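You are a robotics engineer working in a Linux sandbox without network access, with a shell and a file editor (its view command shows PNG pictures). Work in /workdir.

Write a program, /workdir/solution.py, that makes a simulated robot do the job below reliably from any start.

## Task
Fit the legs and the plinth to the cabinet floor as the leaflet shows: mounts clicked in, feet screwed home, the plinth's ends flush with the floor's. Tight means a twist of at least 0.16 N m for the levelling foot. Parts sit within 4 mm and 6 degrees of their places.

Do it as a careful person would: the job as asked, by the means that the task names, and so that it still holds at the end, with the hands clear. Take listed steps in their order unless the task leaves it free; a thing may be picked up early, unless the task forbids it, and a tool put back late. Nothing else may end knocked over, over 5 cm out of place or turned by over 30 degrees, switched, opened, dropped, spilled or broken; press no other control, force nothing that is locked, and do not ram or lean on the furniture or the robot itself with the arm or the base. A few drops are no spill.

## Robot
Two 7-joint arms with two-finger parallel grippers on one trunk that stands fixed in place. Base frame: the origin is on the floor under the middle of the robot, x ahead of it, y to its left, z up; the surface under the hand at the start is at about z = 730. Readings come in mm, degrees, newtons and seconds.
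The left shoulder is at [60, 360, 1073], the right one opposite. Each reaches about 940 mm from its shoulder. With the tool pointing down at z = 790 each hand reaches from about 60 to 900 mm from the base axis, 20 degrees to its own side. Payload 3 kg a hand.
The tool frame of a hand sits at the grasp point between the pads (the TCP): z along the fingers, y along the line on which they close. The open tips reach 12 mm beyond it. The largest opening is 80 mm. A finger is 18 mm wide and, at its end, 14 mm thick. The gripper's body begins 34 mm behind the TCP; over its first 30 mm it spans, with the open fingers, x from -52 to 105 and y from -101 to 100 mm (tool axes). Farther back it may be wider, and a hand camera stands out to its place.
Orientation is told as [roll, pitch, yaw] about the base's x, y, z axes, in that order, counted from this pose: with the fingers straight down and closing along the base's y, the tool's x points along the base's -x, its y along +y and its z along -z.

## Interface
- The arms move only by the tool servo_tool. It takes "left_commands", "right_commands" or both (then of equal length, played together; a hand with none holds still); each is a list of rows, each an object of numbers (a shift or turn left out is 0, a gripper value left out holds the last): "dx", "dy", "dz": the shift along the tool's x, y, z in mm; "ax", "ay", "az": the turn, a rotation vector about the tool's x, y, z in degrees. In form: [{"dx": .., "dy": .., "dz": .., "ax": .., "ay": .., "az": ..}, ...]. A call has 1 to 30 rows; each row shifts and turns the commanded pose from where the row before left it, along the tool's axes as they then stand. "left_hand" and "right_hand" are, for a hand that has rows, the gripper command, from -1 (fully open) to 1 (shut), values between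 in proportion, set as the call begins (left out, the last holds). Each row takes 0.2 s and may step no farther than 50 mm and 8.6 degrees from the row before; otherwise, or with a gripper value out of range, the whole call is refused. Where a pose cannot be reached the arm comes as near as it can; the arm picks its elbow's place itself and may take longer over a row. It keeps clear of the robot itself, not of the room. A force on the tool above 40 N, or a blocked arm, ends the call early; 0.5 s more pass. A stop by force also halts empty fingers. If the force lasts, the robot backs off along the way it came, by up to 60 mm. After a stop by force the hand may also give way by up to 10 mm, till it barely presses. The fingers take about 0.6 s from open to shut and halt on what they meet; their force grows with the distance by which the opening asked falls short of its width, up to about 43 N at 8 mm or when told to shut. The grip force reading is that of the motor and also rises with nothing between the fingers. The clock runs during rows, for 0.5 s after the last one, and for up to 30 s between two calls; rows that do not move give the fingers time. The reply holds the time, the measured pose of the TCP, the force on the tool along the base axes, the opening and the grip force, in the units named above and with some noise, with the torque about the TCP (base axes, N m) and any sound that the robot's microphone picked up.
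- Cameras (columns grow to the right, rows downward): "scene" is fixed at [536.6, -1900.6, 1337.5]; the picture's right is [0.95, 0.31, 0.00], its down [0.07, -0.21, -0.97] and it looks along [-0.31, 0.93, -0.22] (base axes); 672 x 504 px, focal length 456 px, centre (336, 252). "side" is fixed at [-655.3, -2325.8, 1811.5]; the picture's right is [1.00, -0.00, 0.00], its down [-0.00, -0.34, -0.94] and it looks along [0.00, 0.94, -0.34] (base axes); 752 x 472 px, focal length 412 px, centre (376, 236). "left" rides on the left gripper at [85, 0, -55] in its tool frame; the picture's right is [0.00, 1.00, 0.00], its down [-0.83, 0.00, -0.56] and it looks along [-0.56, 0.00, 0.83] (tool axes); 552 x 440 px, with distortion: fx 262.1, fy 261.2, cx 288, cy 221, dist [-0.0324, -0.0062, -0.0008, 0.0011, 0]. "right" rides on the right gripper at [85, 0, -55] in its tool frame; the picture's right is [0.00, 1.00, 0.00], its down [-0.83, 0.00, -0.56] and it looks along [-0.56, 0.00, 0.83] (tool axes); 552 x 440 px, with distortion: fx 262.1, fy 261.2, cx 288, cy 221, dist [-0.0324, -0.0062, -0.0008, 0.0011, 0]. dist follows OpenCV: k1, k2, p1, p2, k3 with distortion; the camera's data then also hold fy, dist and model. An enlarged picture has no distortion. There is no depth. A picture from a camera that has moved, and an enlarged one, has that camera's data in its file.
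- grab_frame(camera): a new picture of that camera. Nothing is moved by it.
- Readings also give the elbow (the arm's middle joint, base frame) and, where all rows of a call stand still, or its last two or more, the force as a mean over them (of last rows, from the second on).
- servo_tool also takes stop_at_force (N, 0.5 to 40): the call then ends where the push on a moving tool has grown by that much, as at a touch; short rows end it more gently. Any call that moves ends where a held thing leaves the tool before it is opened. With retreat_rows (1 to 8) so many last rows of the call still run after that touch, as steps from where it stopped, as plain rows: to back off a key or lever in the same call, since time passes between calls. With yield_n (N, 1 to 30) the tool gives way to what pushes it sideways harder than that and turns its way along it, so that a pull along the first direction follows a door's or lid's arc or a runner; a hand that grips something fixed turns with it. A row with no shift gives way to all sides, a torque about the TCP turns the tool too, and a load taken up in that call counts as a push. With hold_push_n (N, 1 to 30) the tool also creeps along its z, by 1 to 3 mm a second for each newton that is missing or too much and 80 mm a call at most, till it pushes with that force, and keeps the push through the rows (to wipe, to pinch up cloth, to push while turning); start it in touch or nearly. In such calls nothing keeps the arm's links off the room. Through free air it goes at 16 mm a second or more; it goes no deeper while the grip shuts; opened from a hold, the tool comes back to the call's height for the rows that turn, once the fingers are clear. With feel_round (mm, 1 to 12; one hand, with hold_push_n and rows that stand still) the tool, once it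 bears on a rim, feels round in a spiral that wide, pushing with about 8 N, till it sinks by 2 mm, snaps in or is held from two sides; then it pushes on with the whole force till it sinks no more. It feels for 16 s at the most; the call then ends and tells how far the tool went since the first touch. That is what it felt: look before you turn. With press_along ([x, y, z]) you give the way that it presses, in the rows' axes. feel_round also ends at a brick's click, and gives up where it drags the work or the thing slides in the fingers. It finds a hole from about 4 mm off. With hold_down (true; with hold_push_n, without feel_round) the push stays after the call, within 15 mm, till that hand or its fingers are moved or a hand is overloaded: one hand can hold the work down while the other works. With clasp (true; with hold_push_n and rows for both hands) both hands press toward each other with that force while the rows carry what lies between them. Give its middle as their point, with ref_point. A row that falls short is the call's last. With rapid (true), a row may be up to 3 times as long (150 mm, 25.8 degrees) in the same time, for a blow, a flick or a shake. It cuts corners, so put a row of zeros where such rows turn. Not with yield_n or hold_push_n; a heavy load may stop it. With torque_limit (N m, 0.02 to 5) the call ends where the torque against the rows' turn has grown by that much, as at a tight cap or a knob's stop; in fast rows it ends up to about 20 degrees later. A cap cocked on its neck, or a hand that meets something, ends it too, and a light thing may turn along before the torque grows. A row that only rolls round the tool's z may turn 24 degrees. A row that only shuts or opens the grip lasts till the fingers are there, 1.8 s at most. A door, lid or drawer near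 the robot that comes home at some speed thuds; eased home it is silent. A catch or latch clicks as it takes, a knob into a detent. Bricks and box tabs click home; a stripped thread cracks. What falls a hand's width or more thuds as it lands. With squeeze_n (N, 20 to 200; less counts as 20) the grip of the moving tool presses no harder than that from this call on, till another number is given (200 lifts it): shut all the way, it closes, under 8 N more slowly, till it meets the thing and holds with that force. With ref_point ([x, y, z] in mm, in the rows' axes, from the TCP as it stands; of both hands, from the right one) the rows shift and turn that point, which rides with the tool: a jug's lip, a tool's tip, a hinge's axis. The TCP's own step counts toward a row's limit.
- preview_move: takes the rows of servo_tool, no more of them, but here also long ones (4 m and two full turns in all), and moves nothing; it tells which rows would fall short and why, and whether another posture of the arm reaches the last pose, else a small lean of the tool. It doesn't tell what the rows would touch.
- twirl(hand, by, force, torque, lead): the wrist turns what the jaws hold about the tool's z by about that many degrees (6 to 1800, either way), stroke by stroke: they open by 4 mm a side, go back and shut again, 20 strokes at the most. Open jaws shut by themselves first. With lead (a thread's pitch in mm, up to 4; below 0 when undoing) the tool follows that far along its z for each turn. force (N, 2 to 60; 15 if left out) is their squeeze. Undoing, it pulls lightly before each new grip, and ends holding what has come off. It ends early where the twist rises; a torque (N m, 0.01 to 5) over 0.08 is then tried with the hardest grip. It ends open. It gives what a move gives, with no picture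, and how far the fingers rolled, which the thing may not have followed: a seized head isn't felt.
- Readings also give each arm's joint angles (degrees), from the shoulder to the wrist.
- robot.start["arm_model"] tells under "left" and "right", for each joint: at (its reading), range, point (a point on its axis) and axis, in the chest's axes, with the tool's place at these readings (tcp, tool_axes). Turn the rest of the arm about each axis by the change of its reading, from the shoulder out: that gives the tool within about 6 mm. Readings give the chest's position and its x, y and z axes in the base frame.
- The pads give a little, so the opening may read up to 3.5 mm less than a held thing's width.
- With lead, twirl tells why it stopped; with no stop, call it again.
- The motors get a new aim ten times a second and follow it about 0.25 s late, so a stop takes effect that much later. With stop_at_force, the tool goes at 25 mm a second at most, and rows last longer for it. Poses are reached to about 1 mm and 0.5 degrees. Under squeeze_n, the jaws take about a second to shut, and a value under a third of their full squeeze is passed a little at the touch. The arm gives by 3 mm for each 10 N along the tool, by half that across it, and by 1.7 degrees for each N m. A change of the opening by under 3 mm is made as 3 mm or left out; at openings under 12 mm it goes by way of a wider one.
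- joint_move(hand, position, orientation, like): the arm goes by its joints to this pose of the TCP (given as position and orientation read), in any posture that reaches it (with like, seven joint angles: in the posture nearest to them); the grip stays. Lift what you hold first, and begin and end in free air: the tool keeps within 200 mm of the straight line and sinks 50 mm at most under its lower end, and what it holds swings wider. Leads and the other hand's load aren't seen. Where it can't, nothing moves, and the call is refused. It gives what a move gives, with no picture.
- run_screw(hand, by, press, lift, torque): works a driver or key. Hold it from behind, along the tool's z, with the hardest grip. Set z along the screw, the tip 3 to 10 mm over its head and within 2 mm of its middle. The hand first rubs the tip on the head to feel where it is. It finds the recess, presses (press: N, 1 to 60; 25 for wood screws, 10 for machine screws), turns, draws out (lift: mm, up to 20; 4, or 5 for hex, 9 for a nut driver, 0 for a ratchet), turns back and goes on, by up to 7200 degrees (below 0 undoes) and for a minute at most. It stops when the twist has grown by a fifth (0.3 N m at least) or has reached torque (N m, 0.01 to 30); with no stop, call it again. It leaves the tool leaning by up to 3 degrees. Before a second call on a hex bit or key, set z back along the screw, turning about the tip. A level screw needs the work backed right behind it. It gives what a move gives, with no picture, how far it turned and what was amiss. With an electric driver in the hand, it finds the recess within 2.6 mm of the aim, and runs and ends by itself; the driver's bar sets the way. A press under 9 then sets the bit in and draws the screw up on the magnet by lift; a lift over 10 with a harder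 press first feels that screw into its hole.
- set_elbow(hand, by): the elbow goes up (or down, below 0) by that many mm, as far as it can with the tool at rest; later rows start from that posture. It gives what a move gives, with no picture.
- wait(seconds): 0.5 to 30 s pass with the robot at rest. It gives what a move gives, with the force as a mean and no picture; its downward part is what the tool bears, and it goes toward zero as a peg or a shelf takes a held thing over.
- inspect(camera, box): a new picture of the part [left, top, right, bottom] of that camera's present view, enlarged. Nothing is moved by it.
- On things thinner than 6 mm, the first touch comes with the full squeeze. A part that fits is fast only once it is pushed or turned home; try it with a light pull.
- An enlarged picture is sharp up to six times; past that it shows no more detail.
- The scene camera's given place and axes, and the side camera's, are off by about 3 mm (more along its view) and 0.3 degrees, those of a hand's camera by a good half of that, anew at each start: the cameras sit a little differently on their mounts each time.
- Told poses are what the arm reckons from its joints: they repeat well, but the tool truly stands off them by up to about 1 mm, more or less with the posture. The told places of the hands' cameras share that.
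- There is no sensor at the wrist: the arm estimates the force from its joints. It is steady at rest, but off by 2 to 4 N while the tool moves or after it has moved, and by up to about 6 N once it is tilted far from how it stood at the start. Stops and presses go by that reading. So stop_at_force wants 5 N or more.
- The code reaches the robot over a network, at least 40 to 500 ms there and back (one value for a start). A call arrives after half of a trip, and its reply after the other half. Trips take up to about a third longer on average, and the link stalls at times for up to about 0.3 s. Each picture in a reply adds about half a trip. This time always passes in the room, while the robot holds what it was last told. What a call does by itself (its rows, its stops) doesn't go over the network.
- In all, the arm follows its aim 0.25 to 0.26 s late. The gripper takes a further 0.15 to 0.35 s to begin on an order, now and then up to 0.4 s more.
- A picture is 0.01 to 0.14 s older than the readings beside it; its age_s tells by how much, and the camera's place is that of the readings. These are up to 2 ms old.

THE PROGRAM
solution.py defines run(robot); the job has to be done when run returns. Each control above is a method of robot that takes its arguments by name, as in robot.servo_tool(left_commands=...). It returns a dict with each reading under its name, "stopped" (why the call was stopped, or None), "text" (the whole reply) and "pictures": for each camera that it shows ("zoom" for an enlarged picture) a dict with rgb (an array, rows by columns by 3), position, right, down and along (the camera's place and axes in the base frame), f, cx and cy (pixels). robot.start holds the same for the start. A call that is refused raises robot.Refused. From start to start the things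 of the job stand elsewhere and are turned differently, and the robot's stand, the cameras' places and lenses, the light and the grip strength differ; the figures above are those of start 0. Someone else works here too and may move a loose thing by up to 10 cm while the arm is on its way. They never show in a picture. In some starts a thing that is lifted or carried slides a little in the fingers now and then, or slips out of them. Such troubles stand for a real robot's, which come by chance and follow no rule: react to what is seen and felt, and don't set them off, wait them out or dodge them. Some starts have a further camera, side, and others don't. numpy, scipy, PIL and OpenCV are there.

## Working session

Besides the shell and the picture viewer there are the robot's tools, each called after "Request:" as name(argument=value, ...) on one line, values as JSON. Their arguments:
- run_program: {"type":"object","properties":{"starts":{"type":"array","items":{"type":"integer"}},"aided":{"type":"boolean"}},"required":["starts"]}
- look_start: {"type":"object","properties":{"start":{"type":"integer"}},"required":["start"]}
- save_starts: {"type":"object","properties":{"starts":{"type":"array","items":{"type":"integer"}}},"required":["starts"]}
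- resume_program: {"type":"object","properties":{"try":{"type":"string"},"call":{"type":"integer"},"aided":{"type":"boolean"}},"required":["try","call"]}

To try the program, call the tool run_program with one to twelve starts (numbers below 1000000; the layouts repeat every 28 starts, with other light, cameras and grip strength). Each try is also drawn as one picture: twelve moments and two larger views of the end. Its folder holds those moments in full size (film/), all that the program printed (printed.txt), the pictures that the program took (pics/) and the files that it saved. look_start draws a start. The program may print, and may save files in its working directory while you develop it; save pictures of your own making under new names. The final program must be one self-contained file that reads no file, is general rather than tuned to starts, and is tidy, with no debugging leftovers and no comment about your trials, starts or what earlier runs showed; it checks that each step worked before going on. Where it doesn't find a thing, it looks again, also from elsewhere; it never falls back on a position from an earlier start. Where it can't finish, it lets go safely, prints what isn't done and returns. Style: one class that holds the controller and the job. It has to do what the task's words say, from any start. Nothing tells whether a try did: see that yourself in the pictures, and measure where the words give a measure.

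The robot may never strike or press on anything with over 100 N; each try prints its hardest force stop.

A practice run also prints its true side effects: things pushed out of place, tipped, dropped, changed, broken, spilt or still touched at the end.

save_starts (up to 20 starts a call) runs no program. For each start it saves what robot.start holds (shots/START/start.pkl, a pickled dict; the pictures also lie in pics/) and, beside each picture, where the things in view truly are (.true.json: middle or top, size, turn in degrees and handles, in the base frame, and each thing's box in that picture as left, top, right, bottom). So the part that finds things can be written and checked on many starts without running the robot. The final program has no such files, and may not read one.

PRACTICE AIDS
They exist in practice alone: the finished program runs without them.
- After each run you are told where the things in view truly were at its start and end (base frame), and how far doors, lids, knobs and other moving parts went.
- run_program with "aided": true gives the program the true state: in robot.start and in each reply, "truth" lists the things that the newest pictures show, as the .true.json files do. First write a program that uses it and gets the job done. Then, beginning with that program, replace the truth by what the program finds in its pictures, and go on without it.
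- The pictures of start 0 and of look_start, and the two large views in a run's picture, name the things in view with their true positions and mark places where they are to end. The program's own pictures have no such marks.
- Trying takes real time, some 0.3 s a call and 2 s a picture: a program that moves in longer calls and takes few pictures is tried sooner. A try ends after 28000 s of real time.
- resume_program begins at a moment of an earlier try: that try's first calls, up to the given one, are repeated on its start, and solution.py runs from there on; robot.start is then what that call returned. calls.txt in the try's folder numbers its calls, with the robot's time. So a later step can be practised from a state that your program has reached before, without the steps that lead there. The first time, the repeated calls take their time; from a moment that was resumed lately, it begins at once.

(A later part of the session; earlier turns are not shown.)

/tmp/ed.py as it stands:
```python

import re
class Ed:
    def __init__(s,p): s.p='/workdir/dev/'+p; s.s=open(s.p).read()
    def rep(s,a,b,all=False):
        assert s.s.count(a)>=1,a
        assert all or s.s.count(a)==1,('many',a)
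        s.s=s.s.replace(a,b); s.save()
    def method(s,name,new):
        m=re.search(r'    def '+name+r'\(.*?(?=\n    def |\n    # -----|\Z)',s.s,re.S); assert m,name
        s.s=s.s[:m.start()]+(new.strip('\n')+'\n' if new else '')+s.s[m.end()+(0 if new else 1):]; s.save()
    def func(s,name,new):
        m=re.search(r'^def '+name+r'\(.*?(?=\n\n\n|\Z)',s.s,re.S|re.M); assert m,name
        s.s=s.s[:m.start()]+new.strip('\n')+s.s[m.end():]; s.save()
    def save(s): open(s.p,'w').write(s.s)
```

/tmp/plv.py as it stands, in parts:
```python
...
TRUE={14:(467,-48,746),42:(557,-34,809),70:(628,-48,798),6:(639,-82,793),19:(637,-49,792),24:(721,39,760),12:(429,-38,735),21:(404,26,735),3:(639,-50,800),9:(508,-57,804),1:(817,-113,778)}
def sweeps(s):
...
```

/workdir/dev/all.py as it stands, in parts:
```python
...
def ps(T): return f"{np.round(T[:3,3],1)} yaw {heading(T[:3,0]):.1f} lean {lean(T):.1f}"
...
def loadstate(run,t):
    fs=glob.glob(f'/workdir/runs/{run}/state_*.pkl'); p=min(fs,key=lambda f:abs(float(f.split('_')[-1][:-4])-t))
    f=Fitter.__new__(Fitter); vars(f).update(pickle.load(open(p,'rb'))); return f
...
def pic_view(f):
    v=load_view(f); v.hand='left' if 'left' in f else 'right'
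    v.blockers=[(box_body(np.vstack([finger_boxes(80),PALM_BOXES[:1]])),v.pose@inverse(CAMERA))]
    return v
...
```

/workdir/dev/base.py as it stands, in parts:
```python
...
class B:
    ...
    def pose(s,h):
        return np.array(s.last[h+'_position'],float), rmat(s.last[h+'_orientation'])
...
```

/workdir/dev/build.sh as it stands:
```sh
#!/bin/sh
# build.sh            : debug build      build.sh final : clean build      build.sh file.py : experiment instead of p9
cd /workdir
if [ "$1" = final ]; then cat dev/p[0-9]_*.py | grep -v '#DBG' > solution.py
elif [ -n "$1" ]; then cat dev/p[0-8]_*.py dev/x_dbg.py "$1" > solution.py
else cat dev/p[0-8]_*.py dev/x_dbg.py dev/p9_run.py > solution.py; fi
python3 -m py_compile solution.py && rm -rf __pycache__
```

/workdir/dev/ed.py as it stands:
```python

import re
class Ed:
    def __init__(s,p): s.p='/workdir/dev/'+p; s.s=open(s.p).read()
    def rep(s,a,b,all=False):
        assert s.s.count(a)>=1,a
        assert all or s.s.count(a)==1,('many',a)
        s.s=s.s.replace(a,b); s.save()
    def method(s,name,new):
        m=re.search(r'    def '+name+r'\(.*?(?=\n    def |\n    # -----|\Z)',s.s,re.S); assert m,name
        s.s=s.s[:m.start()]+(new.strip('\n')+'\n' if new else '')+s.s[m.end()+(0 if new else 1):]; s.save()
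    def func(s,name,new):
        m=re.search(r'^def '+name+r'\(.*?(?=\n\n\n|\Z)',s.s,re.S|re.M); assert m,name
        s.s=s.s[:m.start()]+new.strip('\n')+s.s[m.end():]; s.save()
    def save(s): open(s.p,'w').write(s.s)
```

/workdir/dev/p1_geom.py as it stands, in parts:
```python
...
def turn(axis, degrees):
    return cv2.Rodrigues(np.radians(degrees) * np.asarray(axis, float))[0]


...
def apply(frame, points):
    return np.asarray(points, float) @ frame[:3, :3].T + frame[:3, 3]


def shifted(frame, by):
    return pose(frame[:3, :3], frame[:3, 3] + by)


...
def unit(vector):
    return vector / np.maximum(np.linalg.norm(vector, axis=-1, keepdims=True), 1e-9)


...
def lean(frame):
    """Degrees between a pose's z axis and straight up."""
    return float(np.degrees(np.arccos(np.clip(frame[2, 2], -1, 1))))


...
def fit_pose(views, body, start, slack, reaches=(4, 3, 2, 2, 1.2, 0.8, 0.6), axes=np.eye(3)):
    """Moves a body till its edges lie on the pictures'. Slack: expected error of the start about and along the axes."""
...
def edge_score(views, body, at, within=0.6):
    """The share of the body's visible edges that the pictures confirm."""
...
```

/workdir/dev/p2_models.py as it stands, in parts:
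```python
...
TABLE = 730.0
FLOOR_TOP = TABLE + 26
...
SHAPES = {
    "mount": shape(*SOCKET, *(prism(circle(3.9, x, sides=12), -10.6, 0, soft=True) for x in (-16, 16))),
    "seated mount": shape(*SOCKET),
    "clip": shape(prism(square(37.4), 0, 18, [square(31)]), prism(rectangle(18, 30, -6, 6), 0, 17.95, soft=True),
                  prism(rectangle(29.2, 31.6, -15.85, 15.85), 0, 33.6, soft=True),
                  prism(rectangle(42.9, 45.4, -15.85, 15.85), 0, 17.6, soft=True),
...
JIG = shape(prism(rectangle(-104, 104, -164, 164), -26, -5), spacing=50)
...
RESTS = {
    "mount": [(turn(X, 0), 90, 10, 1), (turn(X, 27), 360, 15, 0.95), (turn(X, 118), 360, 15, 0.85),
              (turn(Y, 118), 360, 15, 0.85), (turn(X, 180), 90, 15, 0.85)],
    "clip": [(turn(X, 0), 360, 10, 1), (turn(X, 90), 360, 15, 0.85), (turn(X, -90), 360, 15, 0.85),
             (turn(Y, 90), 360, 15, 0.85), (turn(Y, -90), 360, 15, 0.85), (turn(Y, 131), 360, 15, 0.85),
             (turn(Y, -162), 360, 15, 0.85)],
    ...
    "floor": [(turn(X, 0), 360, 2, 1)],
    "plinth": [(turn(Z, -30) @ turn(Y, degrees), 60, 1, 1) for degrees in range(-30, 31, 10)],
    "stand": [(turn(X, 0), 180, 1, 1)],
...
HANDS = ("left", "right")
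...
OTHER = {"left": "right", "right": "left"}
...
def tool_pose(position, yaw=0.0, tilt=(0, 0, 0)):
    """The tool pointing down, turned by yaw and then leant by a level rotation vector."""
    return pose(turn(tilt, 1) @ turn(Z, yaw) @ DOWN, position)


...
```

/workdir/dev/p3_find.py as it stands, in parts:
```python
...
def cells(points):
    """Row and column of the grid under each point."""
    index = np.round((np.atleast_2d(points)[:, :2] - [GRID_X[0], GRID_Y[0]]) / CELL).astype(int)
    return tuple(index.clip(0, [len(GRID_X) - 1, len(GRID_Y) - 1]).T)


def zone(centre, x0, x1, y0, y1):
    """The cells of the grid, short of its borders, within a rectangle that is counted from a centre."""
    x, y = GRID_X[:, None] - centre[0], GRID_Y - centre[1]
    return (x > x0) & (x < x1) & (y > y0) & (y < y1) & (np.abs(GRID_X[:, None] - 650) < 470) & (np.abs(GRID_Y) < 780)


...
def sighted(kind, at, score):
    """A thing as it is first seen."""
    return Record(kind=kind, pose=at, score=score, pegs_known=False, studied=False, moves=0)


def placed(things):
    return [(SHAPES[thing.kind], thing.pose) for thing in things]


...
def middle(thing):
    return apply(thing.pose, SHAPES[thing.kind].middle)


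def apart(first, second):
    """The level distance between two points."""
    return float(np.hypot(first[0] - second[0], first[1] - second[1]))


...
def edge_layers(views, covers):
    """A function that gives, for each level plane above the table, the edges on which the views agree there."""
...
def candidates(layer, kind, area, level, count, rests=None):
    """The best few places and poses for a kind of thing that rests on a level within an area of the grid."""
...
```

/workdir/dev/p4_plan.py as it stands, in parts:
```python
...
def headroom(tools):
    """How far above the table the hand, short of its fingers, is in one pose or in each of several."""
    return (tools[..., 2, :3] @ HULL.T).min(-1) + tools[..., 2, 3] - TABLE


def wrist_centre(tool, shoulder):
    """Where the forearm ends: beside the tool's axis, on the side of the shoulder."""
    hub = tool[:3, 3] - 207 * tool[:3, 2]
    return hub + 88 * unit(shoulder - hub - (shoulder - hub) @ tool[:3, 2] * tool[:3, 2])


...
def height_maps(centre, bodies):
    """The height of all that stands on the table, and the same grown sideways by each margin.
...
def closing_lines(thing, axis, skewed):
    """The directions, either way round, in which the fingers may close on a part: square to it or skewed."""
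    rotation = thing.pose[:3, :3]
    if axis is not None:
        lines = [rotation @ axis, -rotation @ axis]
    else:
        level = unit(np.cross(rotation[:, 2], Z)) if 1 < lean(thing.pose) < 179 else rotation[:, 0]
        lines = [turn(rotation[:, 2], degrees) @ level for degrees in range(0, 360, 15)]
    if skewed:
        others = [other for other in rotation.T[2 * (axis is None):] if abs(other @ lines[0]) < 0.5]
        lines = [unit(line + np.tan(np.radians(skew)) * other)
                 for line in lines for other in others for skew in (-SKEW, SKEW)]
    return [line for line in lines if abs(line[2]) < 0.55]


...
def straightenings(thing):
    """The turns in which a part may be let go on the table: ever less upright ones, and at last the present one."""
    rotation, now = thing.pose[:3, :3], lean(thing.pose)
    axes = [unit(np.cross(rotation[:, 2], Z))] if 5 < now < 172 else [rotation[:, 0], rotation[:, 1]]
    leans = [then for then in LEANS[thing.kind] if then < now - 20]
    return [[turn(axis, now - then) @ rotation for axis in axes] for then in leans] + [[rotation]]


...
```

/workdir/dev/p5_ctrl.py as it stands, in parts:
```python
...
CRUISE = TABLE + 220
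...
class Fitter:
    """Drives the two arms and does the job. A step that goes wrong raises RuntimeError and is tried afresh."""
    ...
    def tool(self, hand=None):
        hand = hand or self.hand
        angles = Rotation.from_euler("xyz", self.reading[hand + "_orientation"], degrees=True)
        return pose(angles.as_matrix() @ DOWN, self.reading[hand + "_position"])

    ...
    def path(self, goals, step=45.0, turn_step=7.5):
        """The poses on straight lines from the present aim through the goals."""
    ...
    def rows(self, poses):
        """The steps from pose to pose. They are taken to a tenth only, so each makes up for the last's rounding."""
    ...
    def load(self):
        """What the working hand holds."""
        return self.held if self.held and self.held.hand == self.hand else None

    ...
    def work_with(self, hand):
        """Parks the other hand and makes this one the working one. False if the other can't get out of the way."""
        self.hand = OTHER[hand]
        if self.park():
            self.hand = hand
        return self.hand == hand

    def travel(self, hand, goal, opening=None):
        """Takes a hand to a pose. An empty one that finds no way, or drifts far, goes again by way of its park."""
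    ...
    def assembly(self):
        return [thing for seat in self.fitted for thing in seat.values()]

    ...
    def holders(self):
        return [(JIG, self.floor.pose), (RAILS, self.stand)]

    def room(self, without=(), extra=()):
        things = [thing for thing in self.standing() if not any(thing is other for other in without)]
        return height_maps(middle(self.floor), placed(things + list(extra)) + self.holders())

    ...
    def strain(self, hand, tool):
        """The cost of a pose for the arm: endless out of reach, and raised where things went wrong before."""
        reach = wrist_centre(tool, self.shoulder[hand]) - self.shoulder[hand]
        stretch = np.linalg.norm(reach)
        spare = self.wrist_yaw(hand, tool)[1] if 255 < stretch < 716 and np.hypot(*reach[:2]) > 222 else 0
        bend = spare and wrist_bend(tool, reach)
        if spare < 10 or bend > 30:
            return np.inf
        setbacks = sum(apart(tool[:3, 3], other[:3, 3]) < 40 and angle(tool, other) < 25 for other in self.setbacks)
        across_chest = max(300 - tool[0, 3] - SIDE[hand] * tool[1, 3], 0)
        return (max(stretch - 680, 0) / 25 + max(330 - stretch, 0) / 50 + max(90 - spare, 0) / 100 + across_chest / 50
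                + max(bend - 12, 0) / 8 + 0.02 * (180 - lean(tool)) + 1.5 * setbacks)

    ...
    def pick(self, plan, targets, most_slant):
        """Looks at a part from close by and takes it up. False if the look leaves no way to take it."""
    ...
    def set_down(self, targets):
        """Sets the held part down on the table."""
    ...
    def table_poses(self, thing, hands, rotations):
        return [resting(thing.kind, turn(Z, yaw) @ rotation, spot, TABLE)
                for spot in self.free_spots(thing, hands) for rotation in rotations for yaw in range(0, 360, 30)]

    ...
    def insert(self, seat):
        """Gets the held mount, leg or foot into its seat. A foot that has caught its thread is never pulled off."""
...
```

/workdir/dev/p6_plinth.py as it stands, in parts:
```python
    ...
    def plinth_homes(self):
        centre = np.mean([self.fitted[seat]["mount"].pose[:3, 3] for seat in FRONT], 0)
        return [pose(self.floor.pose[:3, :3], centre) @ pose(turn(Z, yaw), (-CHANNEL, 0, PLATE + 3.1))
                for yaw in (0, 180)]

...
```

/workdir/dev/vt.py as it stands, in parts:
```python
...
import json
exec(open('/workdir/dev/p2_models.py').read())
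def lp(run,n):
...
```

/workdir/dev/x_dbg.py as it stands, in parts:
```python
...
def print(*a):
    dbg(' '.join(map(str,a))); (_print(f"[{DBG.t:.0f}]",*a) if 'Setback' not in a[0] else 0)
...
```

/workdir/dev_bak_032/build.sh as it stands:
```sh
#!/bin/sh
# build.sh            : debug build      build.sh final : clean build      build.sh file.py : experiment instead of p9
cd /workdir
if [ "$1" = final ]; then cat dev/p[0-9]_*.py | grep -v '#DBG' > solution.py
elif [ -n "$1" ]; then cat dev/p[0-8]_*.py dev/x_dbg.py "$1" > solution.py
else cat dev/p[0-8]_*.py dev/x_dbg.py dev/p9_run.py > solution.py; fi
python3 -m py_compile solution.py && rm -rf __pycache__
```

```bash
cd /workdir; python3 - <<'E'
import sys; sys.path.insert(0,'/workdir/dev')
from ed import Ed
Ed('p5_ctrl.py').method('fetch','''
    def fetch(self, thing, hands=HANDS):
        """Sets a part down in the clear, in reach of these hands and as upright as one fair move allows."""
        least, best = np.inf, None
        for index, rotations in enumerate(straightenings(thing) if self.plan(thing, [], None) else []):
            targets = 8 * index < least and self.table_poses(thing, hands, rotations)
            plan = targets and self.plan(thing, targets, None)
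            if plan and plan.cost + 8 * index < least:
                least, best = plan.cost + 8 * index, (plan, targets)
        if best and self.pick(*best, None):
            self.set_down(best[1])
        return bool(best)
''')
E
cat > dev/e_oa.py <<'E'
def run(robot):
    f=Fitter(robot); rng=np.random.default_rng(int(robot.start['left_position'][0]*10)); out=[]
    f.work_with('left'); f.travel('left',tool_pose([420,100,950],-90),80)
    n=0
    while n<260:
        p=np.array([rng.uniform(200,480),rng.uniform(-420,-20),rng.uniform(745,830)])
        t=tool_pose(p,rng.uniform(0,360),turn(Z,rng.uniform(0,360))@X*rng.uniform(0,60))
        if f.strain('left',t)==np.inf or headroom(t)<3: continue
        n+=1
        up=shifted(t,(CRUISE-p[2])*Z)
        poses=f.path([up,t],150,25)[:31]
        text=robot.preview_move(**f.rows(poses))['text']
        out.append((t,len(poses)-1,text[:400]))
    pickle.dump(out,open('oa.pkl','wb'))
E
dev/build.sh dev/e_oa.py; grep -h "pick .* lean [1-9][0-9]" runs/049_*/log.txt runs/060_*/log.txt | grep -v "274.0, -196" | sed 's/.*cost \([0-9.]*\).*/\1/' | sort -n | tr '\n' ' '
```

```text
1.0 1.1 1.3 1.6 1.6 1.6 1.6 1.7 2.0 2.1 2.1 2.2 2.6 2.9 3.0 3.2 3.3 3.5 3.7 4.2 4.6 4.7 4.7 5.7 5.7 6.4 6.6 6.7 6.9 7.0 7.6 8.4 8.7 9.4 10.1 10.4 10.7 11.4 12.4 12.7 13.1 13.1 13.1 13.2 13.2 13.2 13.2 13.3 13.3 13.7 14.0 14.3 15.0 15.1 15.2 16.1 16.5 16.7 16.7 16.7 16.9 17.1 18.2 18.2 18.4 20.6 21.0 21.8 21.8 22.6 25.5 26.5 
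```

Request:
run_program(starts=[0,1], aided=true)

```text
start 0: the program ran to its end; ended at 34 s after 265 calls; force stops 0; side effects: none; picture: runs/061_start0/film.png
truly, at the start (base frame, mm): cabinet leg middle [787.0, -51.0, 769.0], turned -41.0 degrees; cabinet leg middle [831.0, 137.0, 769.0], turned 18.0 degrees; cabinet leg middle [634.0, -33.0, 769.0], turned 106.0 degrees; cabinet leg middle [891.0, -49.0, 769.0], turned -10.0 degrees; plinth clip middle [471.0, 469.0, 747.0], turned -102.0 degrees; plinth clip middle [392.0, 269.0, 747.0], turned 45.0 degrees; plinth board middle [727.0, 181.0, 778.0], turned -90.0 degrees; leg mount middle [576.0, 581.0, 747.0], turned -27.0 degrees; levelling foot middle [876.0, -164.0, 744.0], turned 160.0 degrees; leg mount middle [403.0, 183.0, 747.0], turned 175.0 degrees; levelling foot middle [357.0, -242.0, 744.0], turned 48.0 degrees; leg mount middle [399.0, 384.0, 747.0], turned -74.0 degrees; levelling foot middle [528.0, -266.0, 744.0], turned -128.0 degrees; leg mount middle [688.0, 608.0, 747.0], turned 121.0 degrees; levelling foot middle [419.0, -105.0, 744.0], turned 150.0 degrees; leg board middle [611.0, -125.0, 740.0], turned -90.0 degrees
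truly, at the end (base frame, mm): cabinet leg middle [787.0, -51.0, 769.0], turned -41.0 degrees; cabinet leg middle [831.0, 137.0, 769.0], turned 18.0 degrees; cabinet leg middle [634.0, -33.0, 769.0], turned 106.0 degrees; cabinet leg middle [891.0, -49.0, 769.0], turned -10.0 degrees; plinth clip middle [471.0, 469.0, 747.0], turned -102.0 degrees; plinth clip middle [392.0, 269.0, 747.0], turned 45.0 degrees; plinth board middle [727.0, 181.0, 778.0], turned -90.0 degrees; leg mount middle [576.0, 581.0, 747.0], turned -27.0 degrees; levelling foot middle [876.0, -164.0, 744.0], turned 160.0 degrees; leg mount middle [403.0, 183.0, 747.0], turned 175.0 degrees; levelling foot middle [357.0, -242.0, 744.0], turned 48.0 degrees; leg mount middle [399.0, 384.0, 747.0], turned -74.0 degrees; levelling foot middle [528.0, -266.0, 744.0], turned -128.0 degrees; leg mount middle [688.0, 608.0, 747.0], turned 121.0 degrees; levelling foot middle [419.0, -105.0, 744.0], turned 150.0 degrees; cabinet floor middle [586.0, 150.0, 747.0], turned -90.0 degrees

start 1: the program ran to its end; ended at 81 s after 265 calls; force stops 0; side effects: none; picture: runs/061_start1/film.png
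truly, at the start (base frame, mm): cabinet leg middle [775.0, -479.0, 769.0], turned 139.0 degrees; cabinet leg middle [438.0, -285.0, 769.0], turned 27.0 degrees; cabinet leg middle [542.0, -320.0, 769.0], turned 35.0 degrees; cabinet leg middle [921.0, -235.0, 769.0], turned -113.0 degrees; plinth clip middle [499.0, 206.0, 747.0], turned 68.0 degrees; plinth clip middle [486.0, 112.0, 747.0], turned 95.0 degrees; plinth board middle [817.0, -113.0, 778.0], turned -89.0 degrees; leg mount middle [739.0, 228.0, 754.0], turned -91.0 degrees; levelling foot middle [596.0, -505.0, 744.0], turned -37.0 degrees; leg mount middle [684.0, 98.0, 748.0], turned 110.0 degrees; levelling foot middle [517.0, -111.0, 744.0], turned 35.0 degrees; leg mount middle [662.0, 358.0, 747.0], turned -150.0 degrees; levelling foot middle [496.0, -212.0, 744.0], turned 91.0 degrees; leg mount middle [821.0, 138.0, 754.0], turned -91.0 degrees; levelling foot middle [485.0, -428.0, 744.0], turned -102.0 degrees; mount board middle [780.0, 183.0, 739.0], turned -91.0 degrees
truly, at the end (base frame, mm): cabinet leg middle [775.0, -479.0, 769.0], turned 139.0 degrees; cabinet leg middle [438.0, -285.0, 769.0], turned 27.0 degrees; cabinet leg middle [542.0, -320.0, 769.0], turned 35.0 degrees; cabinet leg middle [921.0, -235.0, 769.0], turned -113.0 degrees; plinth clip middle [499.0, 206.0, 747.0], turned 68.0 degrees; plinth clip middle [486.0, 112.0, 747.0], turned 95.0 degrees; plinth board middle [817.0, -113.0, 778.0], turned -89.0 degrees; leg mount middle [739.0, 228.0, 754.0], turned -91.0 degrees; levelling foot middle [596.0, -505.0, 744.0], turned -37.0 degrees; leg mount middle [684.0, 98.0, 748.0], turned 110.0 degrees; levelling foot middle [517.0, -111.0, 744.0], turned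 35.0 degrees; leg mount middle [662.0, 358.0, 747.0], turned -150.0 degrees; levelling foot middle [496.0, -212.0, 744.0], turned 91.0 degrees; leg mount middle [821.0, 138.0, 754.0], turned -91.0 degrees; levelling foot middle [485.0, -428.0, 744.0], turned -102.0 degrees; cabinet floor middle [686.0, -100.0, 747.0], turned -90.0 degrees
```

```bash
cd /workdir; cat > /tmp/a2.py <<'E'
import sys,re; sys.path.insert(0,'/workdir/dev')
exec(open('/workdir/dev/all.py').read())
D=pickle.load(open('runs/061_start0/oa.pkl','rb'))+pickle.load(open('runs/061_start1/oa.pkl','rb'))
R=np.array([60,-360,1073.]);L=np.array([60,360,1073.])
rows=[]
for t,n,text in D:
    hub=t[:3,3]-207*t[:3,2]
    why=re.search(r'row \d+: ([^;]*)',text)
    rows.append((apart(hub,R),apart(wrist_centre(t,L),R),apart(t[:3,3],R),why.group(1) if why else 'ok'))
import collections
print(collections.Counter(r[3] for r in rows))
for k in (0,1,2):
  print('key',k)
  for lo in range(60,420,30):
    print(lo,dict(collections.Counter(r[3][:28] for r in rows if lo<=r[k]<lo+30)))
E
python3 /tmp/a2.py
```

```text
Counter({'ok': 439, 'the arm would meet the other arm': 80, "the arm would meet the robot's body": 1})
key 0
60 {'the arm would meet the other': 3}
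90 {'the arm would meet the other': 6}
120 {'the arm would meet the other': 20}
150 {'the arm would meet the other': 14}
180 {'ok': 6, 'the arm would meet the other': 22}
210 {'the arm would meet the other': 12, 'ok': 24}
240 {'ok': 43, 'the arm would meet the other': 1, 'the arm would meet the robot': 1}
270 {'ok': 46}
300 {'ok': 51}
330 {'ok': 52}
360 {'ok': 48}
390 {'ok': 41}
key 1
60 {'the arm would meet the other': 2}
90 {'the arm would meet the other': 5}
120 {'the arm would meet the other': 8}
150 {'the arm would meet the other': 19}
180 {'the arm would meet the other': 16}
210 {'the arm would meet the other': 19, 'ok': 16}
240 {'the arm would meet the other': 6, 'ok': 29}
270 {'ok': 51, 'the arm would meet the other': 4}
300 {'ok': 50, 'the arm would meet the robot': 1}
330 {'ok': 59}
360 {'ok': 40}
390 {'ok': 61}
key 2
60 {}
90 {}
120 {'the arm would meet the other': 3, 'ok': 1}
150 {'the arm would meet the other': 20, 'ok': 4}
180 {'ok': 13, 'the arm would meet the other': 20}
210 {'ok': 23, 'the arm would meet the other': 17}
240 {'the arm would meet the other': 4, 'ok': 28}
270 {'ok': 44, 'the arm would meet the other': 10, 'the arm would meet the robot': 1}
300 {'ok': 59, 'the arm would meet the other': 1}
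330 {'ok': 58, 'the arm would meet the other': 4}
360 {'ok': 71, 'the arm would meet the other': 1}
390 {'ok': 41}
```

```bash
cd /workdir; python3 - <<'E'
import sys; sys.path.insert(0,'/workdir/dev')
from ed import Ed
e=Ed('p4_plan.py')
e.func('wrist_centre','''
def hub(tool):
    """The point of the tool's axis at the wrist."""
    return tool[:3, 3] - 207 * tool[:3, 2]


def wrist_centre(tool, shoulder):
    """Where the forearm ends: beside the tool's axis, on the side of the shoulder."""
    inward = shoulder - hub(tool)
    return hub(tool) + 88 * unit(inward - inward @ tool[:3, 2] * tool[:3, 2])
''')
Ed('p5_ctrl.py').rep("if spare < 10 or bend > 30:","if spare < 10 or bend > 30 or apart(hub(tool), self.shoulder[OTHER[hand]]) < 225:")
import glob,re,collections
C=collections.Counter(); N=collections.Counter()
for f in sorted(glob.glob('/workdir/runs/0*/log.txt')):
    r=f.split('/')[-2]
    if r[:3] not in('034','045','048','049','060','032'): continue
    kind=None; ev=[]; n=0
    for l in open(f):
        m=re.search(r'\] pick (\w+)',l)
        if m: kind=m.group(1); n+=1
        if 'left the tool' in l and 'Setback' not in l: ev.append((n,kind,int(re.search(r'\d+',l).group()))); C[kind]+=1
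    reached='pick plinth' in open(f).read(); N[reached]+=1
    print(r,ev,'plinth' if reached else '')
print(C,N)
E
```

```text
032_start0 [(1, 'mount', 81)] 
032_start1 [] 
032_start12 [] 
032_start14 [] 
032_start15 [] 
032_start19 [] 
032_start2 [(7, 'clip', 430)] 
032_start21 [] 
032_start25 [] 
032_start3 [] 
032_start5 [] plinth
032_start9 [] 
034_start0 [(15, 'foot', 872)] 
034_start10 [] plinth
034_start12 [(3, 'mount', 199), (13, 'foot', 793)] 
034_start14 [] 
034_start2 [(3, 'mount', 209)] 
034_start3 [] plinth
034_start4 [] plinth
034_start6 [(11, 'leg', 579)] plinth
034_start7 [(1, 'mount', 90), (8, 'mount', 500)] 
034_start8 [(2, 'mount', 176)] 
045_start29 [] plinth
045_start37 [] plinth
045_start41 [] plinth
045_start43 [(3, 'mount', 179)] plinth
045_start46 [] plinth
045_start47 [] 
045_start49 [(2, 'mount', 138)] plinth
045_start50 [(3, 'mount', 205), (9, 'leg', 562), (13, 'leg', 770)] plinth
045_start52 [] plinth
045_start53 [] plinth
045_start54 [] 
045_start55 [] plinth
048_start28 [] 
048_start30 [(11, 'leg', 739)] plinth
048_start31 [(4, 'mount', 196)] plinth
048_start34 [(3, 'mount', 191), (16, 'foot', 1294)] plinth
048_start35 [] plinth
048_start40 [] plinth
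048_start42 [] plinth
048_start47 [] plinth
048_start48 [(14, 'foot', 838)] plinth
048_start49 [(5, 'mount', 257)] plinth
048_start54 [] plinth
048_start55 [] plinth
049_start28 [] plinth
049_start32 [(16, 'foot', 1023)] plinth
049_start33 [] plinth
049_start36 [] plinth
049_start38 [] plinth
049_start39 [] plinth
049_start44 [(16, 'foot', 1067)] plinth
049_start45 [(14, 'foot', 850)] plinth
049_start51 [(1, 'mount', 106), (16, 'foot', 1312)] plinth
049_start56 [] plinth
049_start57 [(14, 'foot', 893), (15, 'foot', 984), (16, 'foot', 1043), (21, 'foot', 1455)] plinth
049_start70 [(49, 'plinth', 5274)] plinth
060_start1 [] plinth
060_start12 [(10, 'leg', 610)] plinth
060_start14 [] plinth
060_start19 [] plinth
060_start2 [(10, 'leg', 752)] 
060_start21 [] plinth
060_start24 [(2, 'mount', 147)] plinth
060_start3 [(15, 'leg', 804)] plinth
060_start42 [] plinth
060_start6 [(8, 'foot', 566), (17, 'foot', 1178), (18, 'foot', 1244), (21, 'foot', 1621)] plinth
060_start70 [(10, 'foot', 514)] plinth
060_start9 [] plinth
Counter({'foot': 17, 'mount': 14, 'leg': 7, 'clip': 1, 'plinth': 1}) Counter({True: 49, False: 21})
```

```bash
cd /workdir; cat /tmp/plv.py; cat /tmp/pl6.py; cat dev/e_pl2.py; grep -v "route\|unwind\| now " runs/049_start70/log.txt | awk -F'[][s]' '$2+0>=5230 && $2+0<=5500' | cut -c1-200 | head -40
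```

```text
import sys,re,os; sys.path.insert(0,'/workdir/dev')
exec(open('/workdir/dev/all.py').read())
TRUE={14:(467,-48,746),42:(557,-34,809),70:(628,-48,798),6:(639,-82,793),19:(637,-49,792),24:(721,39,760),12:(429,-38,735),21:(404,26,735),3:(639,-50,800),9:(508,-57,804),1:(817,-113,778)}
def sweeps(s):
    fs=sorted((f for f in glob.glob(f'/workdir/runs/060_start{s}/pics/*.png') if ('left' in f or 'right' in f) and '/000_' not in f),key=lambda f:int(f.split('/')[-1].split('_')[0]))
    js=[json.load(open(f[:-4]+'.json')) for f in fs]
    fs=[f for f,j in zip(fs,js) if j['position'][2]>1100 and j['along'][2]<-0.93]
    n=len(re.findall('plinth found',open(f'/workdir/runs/060_start{s}/log.txt').read()))
    k=2*n+(n==3)
    fs=fs[-8*k:]
    return [fs[8*i:8*i+8] for i in range(k)]
import sys,re,ast; sys.path.insert(0,'/workdir/dev')
exec(open('/workdir/dev/all.py').read())
for n in sys.argv[1:]:
    r=f'0{n}_start33'
    views=pickle.load(open(f'/workdir/runs/{r}/views.pkl','rb')); f=loadstate(r,9999)
    tr=ast.literal_eval(open(f'/workdir/runs/{r}/printed.txt').read().splitlines()[-1][7:])[0]
    t=time.time()
    layer=edge_layers(views,placed(f.assembly()))
    for v in views: v.blockers+=placed(f.assembly())+f.holders()
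    at,score=find_plinth(layer,views,zone(middle(f.floor),-300,300,-120,120),[f.stand,f.plinth_homes()[0]])
    print(r,tr['centre'],tr['yaw']+90,tr['tilt'],'->',round(score,2),np.round(apply(at,SHAPES['plinth'].middle)),round(heading(at[:3,1])-90),round(lean(at)),f'{time.time()-t:.0f}s',flush=True)
class Dropper(Fitter):
    drop_in=None
    def take(self, plan):
        super().take(plan)
        if plan.thing.kind=='plinth' and not getattr(self,'dropped',0):
            self.drop_in=int(np.random.default_rng(int(self.reading['time']*10)).integers(2,17)); self.dropped=1
    def servo(self, poses, opening=None, touching=False, **o):
        if self.held and self.held.hand == self.hand and self.drop_in is not None and not touching and not o:
            n = len(poses) - 1
            if n > self.drop_in:
                k = self.drop_in; self.drop_in = None
                if k: super().servo(poses[:k + 1])
                super().servo(poses[k:k + 3], 80); super().servo([self.aim[self.hand]] * 4, 80)
                print(f"DROP {k} at {np.round(poses[k][:3, 3])}"); self.held = None
                raise RuntimeError("dropped")
            self.drop_in -= n
        return super().servo(poses, opening, touching, **o)
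    looks=0
    def look_for_plinth(self):
        self.looks+=1
        if self.looks>3: raise KeyError("given up")
        super().look_for_plinth()
def run(robot):
    try: Dropper(Spy(robot)).work()
    except KeyError as e: print(f"stop {e}")
[ 5256s]   twirl right [596.1, 61.2, 848.9] F[-3.8, 1.7, -1.6] gap 70.2  the twist at the wrist rose to the torque asked for
[ 5256s] screwed [-4.73 -2.02  3.93]
[ 5261s]   f233 fitted foot 0.72 d[-1.5, 1.0, 1.4] r[0.5, -0.4, -0.0]
[ 5261s] pick plinth [784.0, -48.0, 779.0] lean 0 right yaw 86 tilt 0 z 805.5 cost 0.9 real 5354
[ 5265s]   f234 stand plinth 0.90 d[2.3, 4.7, 0.5] r[-0.0, -0.0, -0.2]
[ 5313s] floor [634.2, -50.1, 756.0] yaw -0.1 lean 0.0 plinth [786.7, -43.4, 736.9] yaw 175.8 lean 0.0
[ 5313s] 
[ 5313s] pick plinth [787.0, -43.0, 779.0] lean 0 right yaw 86 tilt 7 z 805.9 cost 2.8 real 5389
[ 5327s]   f235 stand plinth 0.88 d[1.2, -3.3, 0.4] r[-0.0, 0.0, -0.1]
[ 5337s]   carry plinth z 950 950 over 224
[ 5344s]   f236 plinth plinth 0.71 d[0.0, 5.1, 1.0] r[0.1, -0.5, 0.0]
[ 5344s]   f237 plinth plinth 0.71 d[0.0, 5.1, 1.0] r[0.1, -0.5, 0.0]
[ 5344s]   f238 plinth clip 0.81 d[-0.0, -1.4, 0.8] r[0.0, 0.0, -0.0]
[ 5344s] plinth in hand [-6.6 -0.4  0.7] [ 0.5 -0.1 -0.1]
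[ 5347s]   f239 plinth plinth 0.77 d[0.0, -1.0, 0.7] r[-0.1, -0.7, -0.0]
[ 5347s]   f240 plinth plinth 0.77 d[0.0, -1.0, 0.7] r[-0.1, -0.7, -0.0]
[ 5347s]   f241 plinth clip 0.79 d[-0.0, -1.0, 0.8] r[0.0, -0.0, -0.0]
[ 5347s] plinth in hand [ 0.  -0.5  0. ] [ 0.7  0.1 -0.1]
[ 5352s] plinth 23 [ 1.4  0.1 23. ] [-0.1  1.  -0.2] [-11.2   0.1  -1.9]
[ 5355s] plinth 8 [1.4 0.6 7.9] [-0.1  1.1 -0.1] [-13.8   1.    2.6]
[ 5359s] plinth pressed [0.2 1.3 1.6] [-0.2  0.4 -0.2] [-12.3   0.   16.3]
[ 5361s]   f242 plinth plinth 0.79 d[0.0, -2.4, -0.3] r[-0.1, -0.0, 0.0]
[ 5361s]   f243 plinth plinth 0.79 d[0.0, -2.4, -0.3] r[-0.1, -0.0, 0.0]
[ 5361s]   f244 plinth clip 0.92 d[-0.0, -1.6, 0.7] r[-0.0, -0.0, -0.0]
[ 5361s] plinth in hand [ 1.  -0.   0.9] [ 0.   0.1 -0. ]
[ 5361s] plinth misses [-0.1, -0.5, 0.5] lean 0.1
[ 5367s]   f245 plinth plinth 0.77 d[0.0, -0.8, 0.8] r[-0.1, -0.5, 0.0]
[ 5367s]   f246 plinth plinth 0.77 d[0.0, -0.8, 0.8] r[-0.1, -0.5, 0.0]
[ 5367s]   f247 plinth clip 0.90 d[-0.0, -1.6, 0.8] r[-0.0, -0.0, -0.0]
[ 5367s] plinth misses [0.4, 0.3, -0.0] lean 0.5
[ 5374s] Done.
```

```bash
cd /workdir; cat > /tmp/pl8.py <<'E'
exec(open('/tmp/plv.py').read())
RESTS['plinth']=[(turn(Z, -30) @ turn(Y, degrees), 60, 1, 1) for degrees in range(-50, 51, 10)]
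def fp(layer, views, area, known, ground):
    body, fits = SHAPES["plinth"], []
    starts = [(at, 1.2) for at in known]
    starts += [(thing.pose, 1) for level in (TABLE, FLOOR_TOP) for thing in candidates(layer, "plinth", area, level, 8)]
    for (start, weight), along in product(starts, range(-36, 37, 12)):
        at = fit_pose(views, body, start @ pose(position=along * Y), [2, 6, 2, 4, 10, 4], (8, 6, 5, 4, 3, 3))
        skin=apply(at,body.skin); b=np.mean(skin[:,2]<ground[cells(skin)]-8)
        fits.append((at, weight * edge_score(views, body, at)-b,b))
    return sorted(fits,key=lambda f:-f[1])
for s in map(int,sys.argv[1:]):
    f=loadstate(f'060_start{s}',99999)
    for k,fs in list(enumerate(sweeps(s)))[-2:]:
        t=time.time()
        views=[pic_view(x) for x in fs]
        layer=edge_layers(views,placed(f.assembly()))
        for v in views: v.blockers+=placed(f.assembly())+f.holders()
        ground=height_maps(middle(f.floor),placed([f.floor]+f.assembly())+[(JIG,f.floor.pose)])[0]
        fits=fp(layer,views,zone(middle(f.floor),-300,300,-120,120),[f.stand,f.plinth_homes()[0]],ground)
        out=[];kept=[]
        for at,sc,b in fits:
            c=apply(at,SHAPES['plinth'].middle)
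            if all(abs(c[0]-o[0])>12 or abs(c[2]-o[2])>12 for o in kept) and len(kept)<4:
                kept.append(c); out.append(f"{sc:.2f} b{b:.2f} {np.round(c-TRUE[s]).astype(int).tolist()} l{lean(at):.0f}")
        print(s,k,' | '.join(out),f'{time.time()-t:.0f}s',flush=True)
E
(python3 /tmp/pl8.py 70 6 19 42 > /tmp/o1 2>&1 &  python3 /tmp/pl8.py 1 3 14 24 12 > /tmp/o2 2>&1; wait); cat /tmp/o1 /tmp/o2
```

```text
70 5 0.40 b0.01 [-1, 4, 3] l1 | 0.34 b0.02 [76, -5, -12] l50 | 0.30 b0.00 [161, 35, -20] l2 | 0.27 b0.07 [34, 20, -1] l22 25s
70 6 0.43 b0.00 [113, 39, 1] l9 | 0.37 b0.02 [1, -2, -1] l8 | 0.35 b0.02 [76, 3, -12] l52 | 0.29 b0.00 [139, 31, -2] l31 24s
6 5 0.41 b0.00 [105, 85, 5] l9 | 0.40 b0.11 [1, 0, -3] l41 | 0.28 b0.00 [131, -43, -14] l1 | 0.28 b0.00 [-124, 44, 1] l30 24s
6 6 0.47 b0.00 [102, 87, 5] l10 | 0.32 b0.00 [-123, 10, 2] l29 | 0.26 b0.00 [131, -43, -13] l0 | 0.25 b0.06 [-60, 38, -6] l51 24s
19 5 0.40 b0.00 [105, 19, 6] l11 | 0.26 b0.00 [204, 42, 10] l8 | 0.24 b0.00 [-111, 1, 4] l22 | 0.22 b0.00 [194, 60, -15] l1 24s
19 6 0.45 b0.00 [103, 43, 5] l9 | 0.41 b0.08 [-2, 4, -1] l39 | 0.28 b0.07 [-59, 5, -5] l48 | 0.25 b0.00 [198, 66, 4] l10 24s
42 5 0.45 b0.00 [187, 25, -10] l10 | 0.30 b0.03 [2, -1, 0] l1 | 0.27 b0.00 [-15, -8, -13] l21 | 0.27 b0.00 [196, 29, -37] l9 24s
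42 6 0.47 b0.00 [185, 23, -9] l10 | 0.31 b0.00 [-5, 0, -9] l13 | 0.28 b0.00 [240, 22, -35] l9 | 0.25 b0.00 [228, 22, -29] l2 24s
1 0 0.53 b0.00 [3, -2, -2] l2 | 0.29 b0.04 [-203, -85, 20] l26 | 0.29 b0.00 [13, 6, 19] l20 | 0.21 b0.00 [-268, -71, 19] l20 25s
1 1 0.52 b0.00 [2, -1, -1] l1 | 0.44 b0.00 [16, -1, 21] l10 | 0.44 b0.00 [21, 5, -7] l10 | 0.42 b0.00 [-34, -13, 21] l1 24s
3 0 0.47 b0.00 [0, -3, 0] l1 | 0.27 b0.11 [63, 15, -5] l31 | 0.25 b0.00 [121, -56, -2] l20 | 0.25 b0.08 [-59, 4, -14] l50 24s
3 1 0.41 b0.00 [5, -4, -1] l9 | 0.30 b0.01 [63, 75, -13] l49 | 0.28 b0.00 [150, -86, 1] l9 | 0.27 b0.00 [135, -54, -20] l1 24s
14 5 0.38 b0.00 [277, 23, 50] l9 | 0.28 b0.00 [58, -30, 52] l23 | 0.26 b0.00 [330, 35, 25] l20 | 0.24 b0.00 [308, -72, 25] l2 24s
14 6 0.45 b0.00 [275, 39, 51] l9 | 0.39 b0.00 [52, 21, 49] l29 | 0.28 b0.00 [331, 35, 27] l9 | 0.27 b0.00 [314, 50, 55] l2 24s
24 5 0.34 b0.00 [4, -1, 3] l54 | 0.33 b0.00 [7, 0, 25] l50 | 0.32 b0.00 [-250, 38, 37] l20 | 0.28 b0.00 [58, -10, 41] l10 25s
24 6 0.33 b0.00 [-252, -36, 37] l21 | 0.28 b0.00 [12, -40, 18] l1 | 0.25 b0.00 [47, 16, 40] l1 | 0.25 b0.01 [4, -2, 3] l54 24s
12 5 0.29 b0.00 [275, 40, 63] l8 | 0.24 b0.00 [289, -88, 63] l21 | 0.22 b0.00 [-4, 9, 27] l54 | 0.22 b0.00 [35, -69, 64] l11 23s
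12 6 0.39 b0.00 [41, -49, 63] l21 | 0.30 b0.00 [272, 31, 63] l9 | 0.27 b0.00 [287, -33, 64] l19 | 0.27 b0.00 [-5, 4, 28] l53 23s
```

```bash
cd /workdir; python3 - <<'E'
import sys; sys.path.insert(0,'/workdir/dev')
from ed import Ed
Ed('p2_models.py').rep("for degrees in range(-30, 31, 10)]","for degrees in range(-40, 41, 10)]")
Ed('p3_find.py').func('find_plinth','''
def find_plinth(layer, views, area, known, doubts):
    """The plinth where it most likely stands or leans: near a known pose or within an area, and not at the doubts."""
    body, things = SHAPES["plinth"], []
    starts = known + [thing.pose for level in (TABLE, FLOOR_TOP) for thing in candidates(layer, "plinth", area, level, 8)]
    for start, along in product(starts, range(-36, 37, 12)):
        at = fit_pose(views, body, start @ pose(position=along * Y), [2, 6, 2, 4, 10, 4], (8, 6, 5, 4, 3, 3))
        things.append(sighted("plinth", at, edge_score(views, body, at)))
    for thing, (kind, spot) in product(things, doubts):
        thing.score *= 0.6 if kind == "plinth" and abs(spot[0] - middle(thing)[0]) < 15 else 1
    return max(things, key=lambda thing: thing.score)
''')
Ed('p4_plan.py').rep("return [line for line in lines if abs(line[2]) < 0.55]",'return [line for line in lines if abs(line[2]) < (0.72 if thing.kind == "plinth" else 0.55)]')
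E
cat > /tmp/pl9.py <<'E'
exec(open('/tmp/plv.py').read())
for s in (6,19,70,3,42):
    f=loadstate(f'060_start{s}',99999)
    for k,fs in list(enumerate(sweeps(s)))[-2:]:
        views=[pic_view(x) for x in fs]
        layer=edge_layers(views,placed(f.assembly()))
        for v in views: v.blockers+=placed(f.assembly())+f.holders()
        th=find_plinth(layer,views,zone(middle(f.floor),-300,300,-120,120),[f.stand,f.plinth_homes()[0]],[('plinth',f.stand[:3,3])])
        f.plinth.pose=th.pose
        p=f.plan(f.plinth,f.plinth_homes(),46,room=f.room([f.plinth]))
        print(s,k,round(th.score,2),np.round(middle(th)-TRUE[s]),round(lean(th.pose)),p and (p.hand,round(p.cost,1),ps(p.tool)),flush=True)
E
python3 /tmp/pl9.py
```

```text
6 5 0.51 [ 1. -0. -3.] 41 ('right', np.float64(4.7), '[622.5 -82.5 810.4] yaw -106.0 lean 134.5')
6 6 0.47 [102.  87.   5.] 10 ('right', np.float64(2.6), '[745.9   5.1 823.7] yaw -91.3 lean 167.0')
19 5 0.4 [105.  19.   6.] 11 ('right', np.float64(2.4), '[746.5 -29.9 823.9] yaw -91.1 lean 166.8')
19 6 0.49 [-2.  4. -1.] 39 ('left', np.float64(4.1), '[618.3 -44.7 812. ] yaw 98.4 lean 138.3')
70 5 0.41 [-1.  4.  3.] 1 ('right', np.float64(0.0), '[627.2 -43.5 827.7] yaw -90.6 lean 179.3')
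70 6 0.46 [ 41.   2. -26.] 2 ('right', np.float64(0.6), '[668.1 -45.2 798.8] yaw -90.4 lean 171.1')
3 0 0.47 [-0. -3.  0.] 1 ('right', np.float64(0.0), '[638.9 -53.1 826.7] yaw -90.2 lean 179.5')
3 1 0.41 [ 5. -4. -1.] 9 ('right', np.float64(0.8), '[640.1 -53.6 825. ] yaw -89.6 lean 171.1')
42 5 0.45 [187.  25. -10.] 10 ('right', np.float64(2.3), '[748.7  -9.3 824.7] yaw -91.5 lean 167.2')
42 6 0.47 [185.  23.  -9.] 10 ('right', np.float64(2.4), '[746.7 -10.1 826.1] yaw -91.1 lean 168.0')
```

```bash
cd /workdir; grep -n "def find_plinth" -A12 dev/p3_find.py; grep -n "0.72" dev/p4_plan.py; grep -n "def hub" -A3 dev/p4_plan.py; grep -n "def fetch" -A12 dev/p5_ctrl.py; sed -n 8,22p dev/p6_plinth.py
```

```text
160:def find_plinth(layer, views, area, known, doubts):
161-    """The plinth where it most likely stands or leans: near a known pose or within an area, and not at the doubts."""
162-    body, things = SHAPES["plinth"], []
163-    starts = known + [thing.pose for level in (TABLE, FLOOR_TOP) for thing in candidates(layer, "plinth", area, level, 8)]
164-    for start, along in product(starts, range(-36, 37, 12)):
165-        at = fit_pose(views, body, start @ pose(position=along * Y), [2, 6, 2, 4, 10, 4], (8, 6, 5, 4, 3, 3))
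166-        things.append(sighted("plinth", at, edge_score(views, body, at)))
167-    for thing, (kind, spot) in product(things, doubts):
168-        thing.score *= 0.6 if kind == "plinth" and abs(spot[0] - middle(thing)[0]) < 15 else 1
169-    return max(things, key=lambda thing: thing.score)
170-
171-
172-def thinned(things, rivals):
124:    return [line for line in lines if abs(line[2]) < (0.72 if thing.kind == "plinth" else 0.55)]
56:def hub(tool):
57-    """The point of the tool's axis at the wrist."""
58-    return tool[:3, 3] - 207 * tool[:3, 2]
59-
716:    def fetch(self, thing, hands=HANDS):
717-        """Sets a part down in the clear, in reach of these hands and as upright as one fair move allows."""
718-        least, best = np.inf, None
719-        for index, rotations in enumerate(straightenings(thing) if self.plan(thing, [], None) else []):
720-            targets = 8 * index < least and self.table_poses(thing, hands, rotations)
721-            plan = targets and self.plan(thing, targets, None)
722-            if plan and plan.cost + 8 * index < least:
723-                least, best = plan.cost + 8 * index, (plan, targets)
724-        if best and self.pick(*best, None):
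725-            self.set_down(best[1])
726-        return bool(best)
727-
728-    def plan_shove(self, thing):

    def look_for_plinth(self):
        """Finds the plinth afresh, if it stands or leans anywhere; it may have slipped out of the fingers."""
        plinth, home, views = self.plinth, self.plinth_homes()[0], self.sweep()
        layer = edge_layers(views, placed(self.assembly()))
        for view in views:
            view.blockers += placed(self.assembly()) + self.holders()
        at, score = find_plinth(layer, views, zone(middle(self.floor), -300, 300, -120, 120), [self.stand, home])
        dbg(f"plinth found {score:.2f} {ps(at)}")  #DBG
        if score > SEEN["plinth"]:
            across, along, high = apply(inverse(home), at[:3, 3])
            plinth.in_clips = abs(across) < 4 and high < 8 and angle(at, home) < 5
            plinth.pose = home @ pose(position=along * Y) if plinth.in_clips else at

    def see_plinth(self, expected):
```

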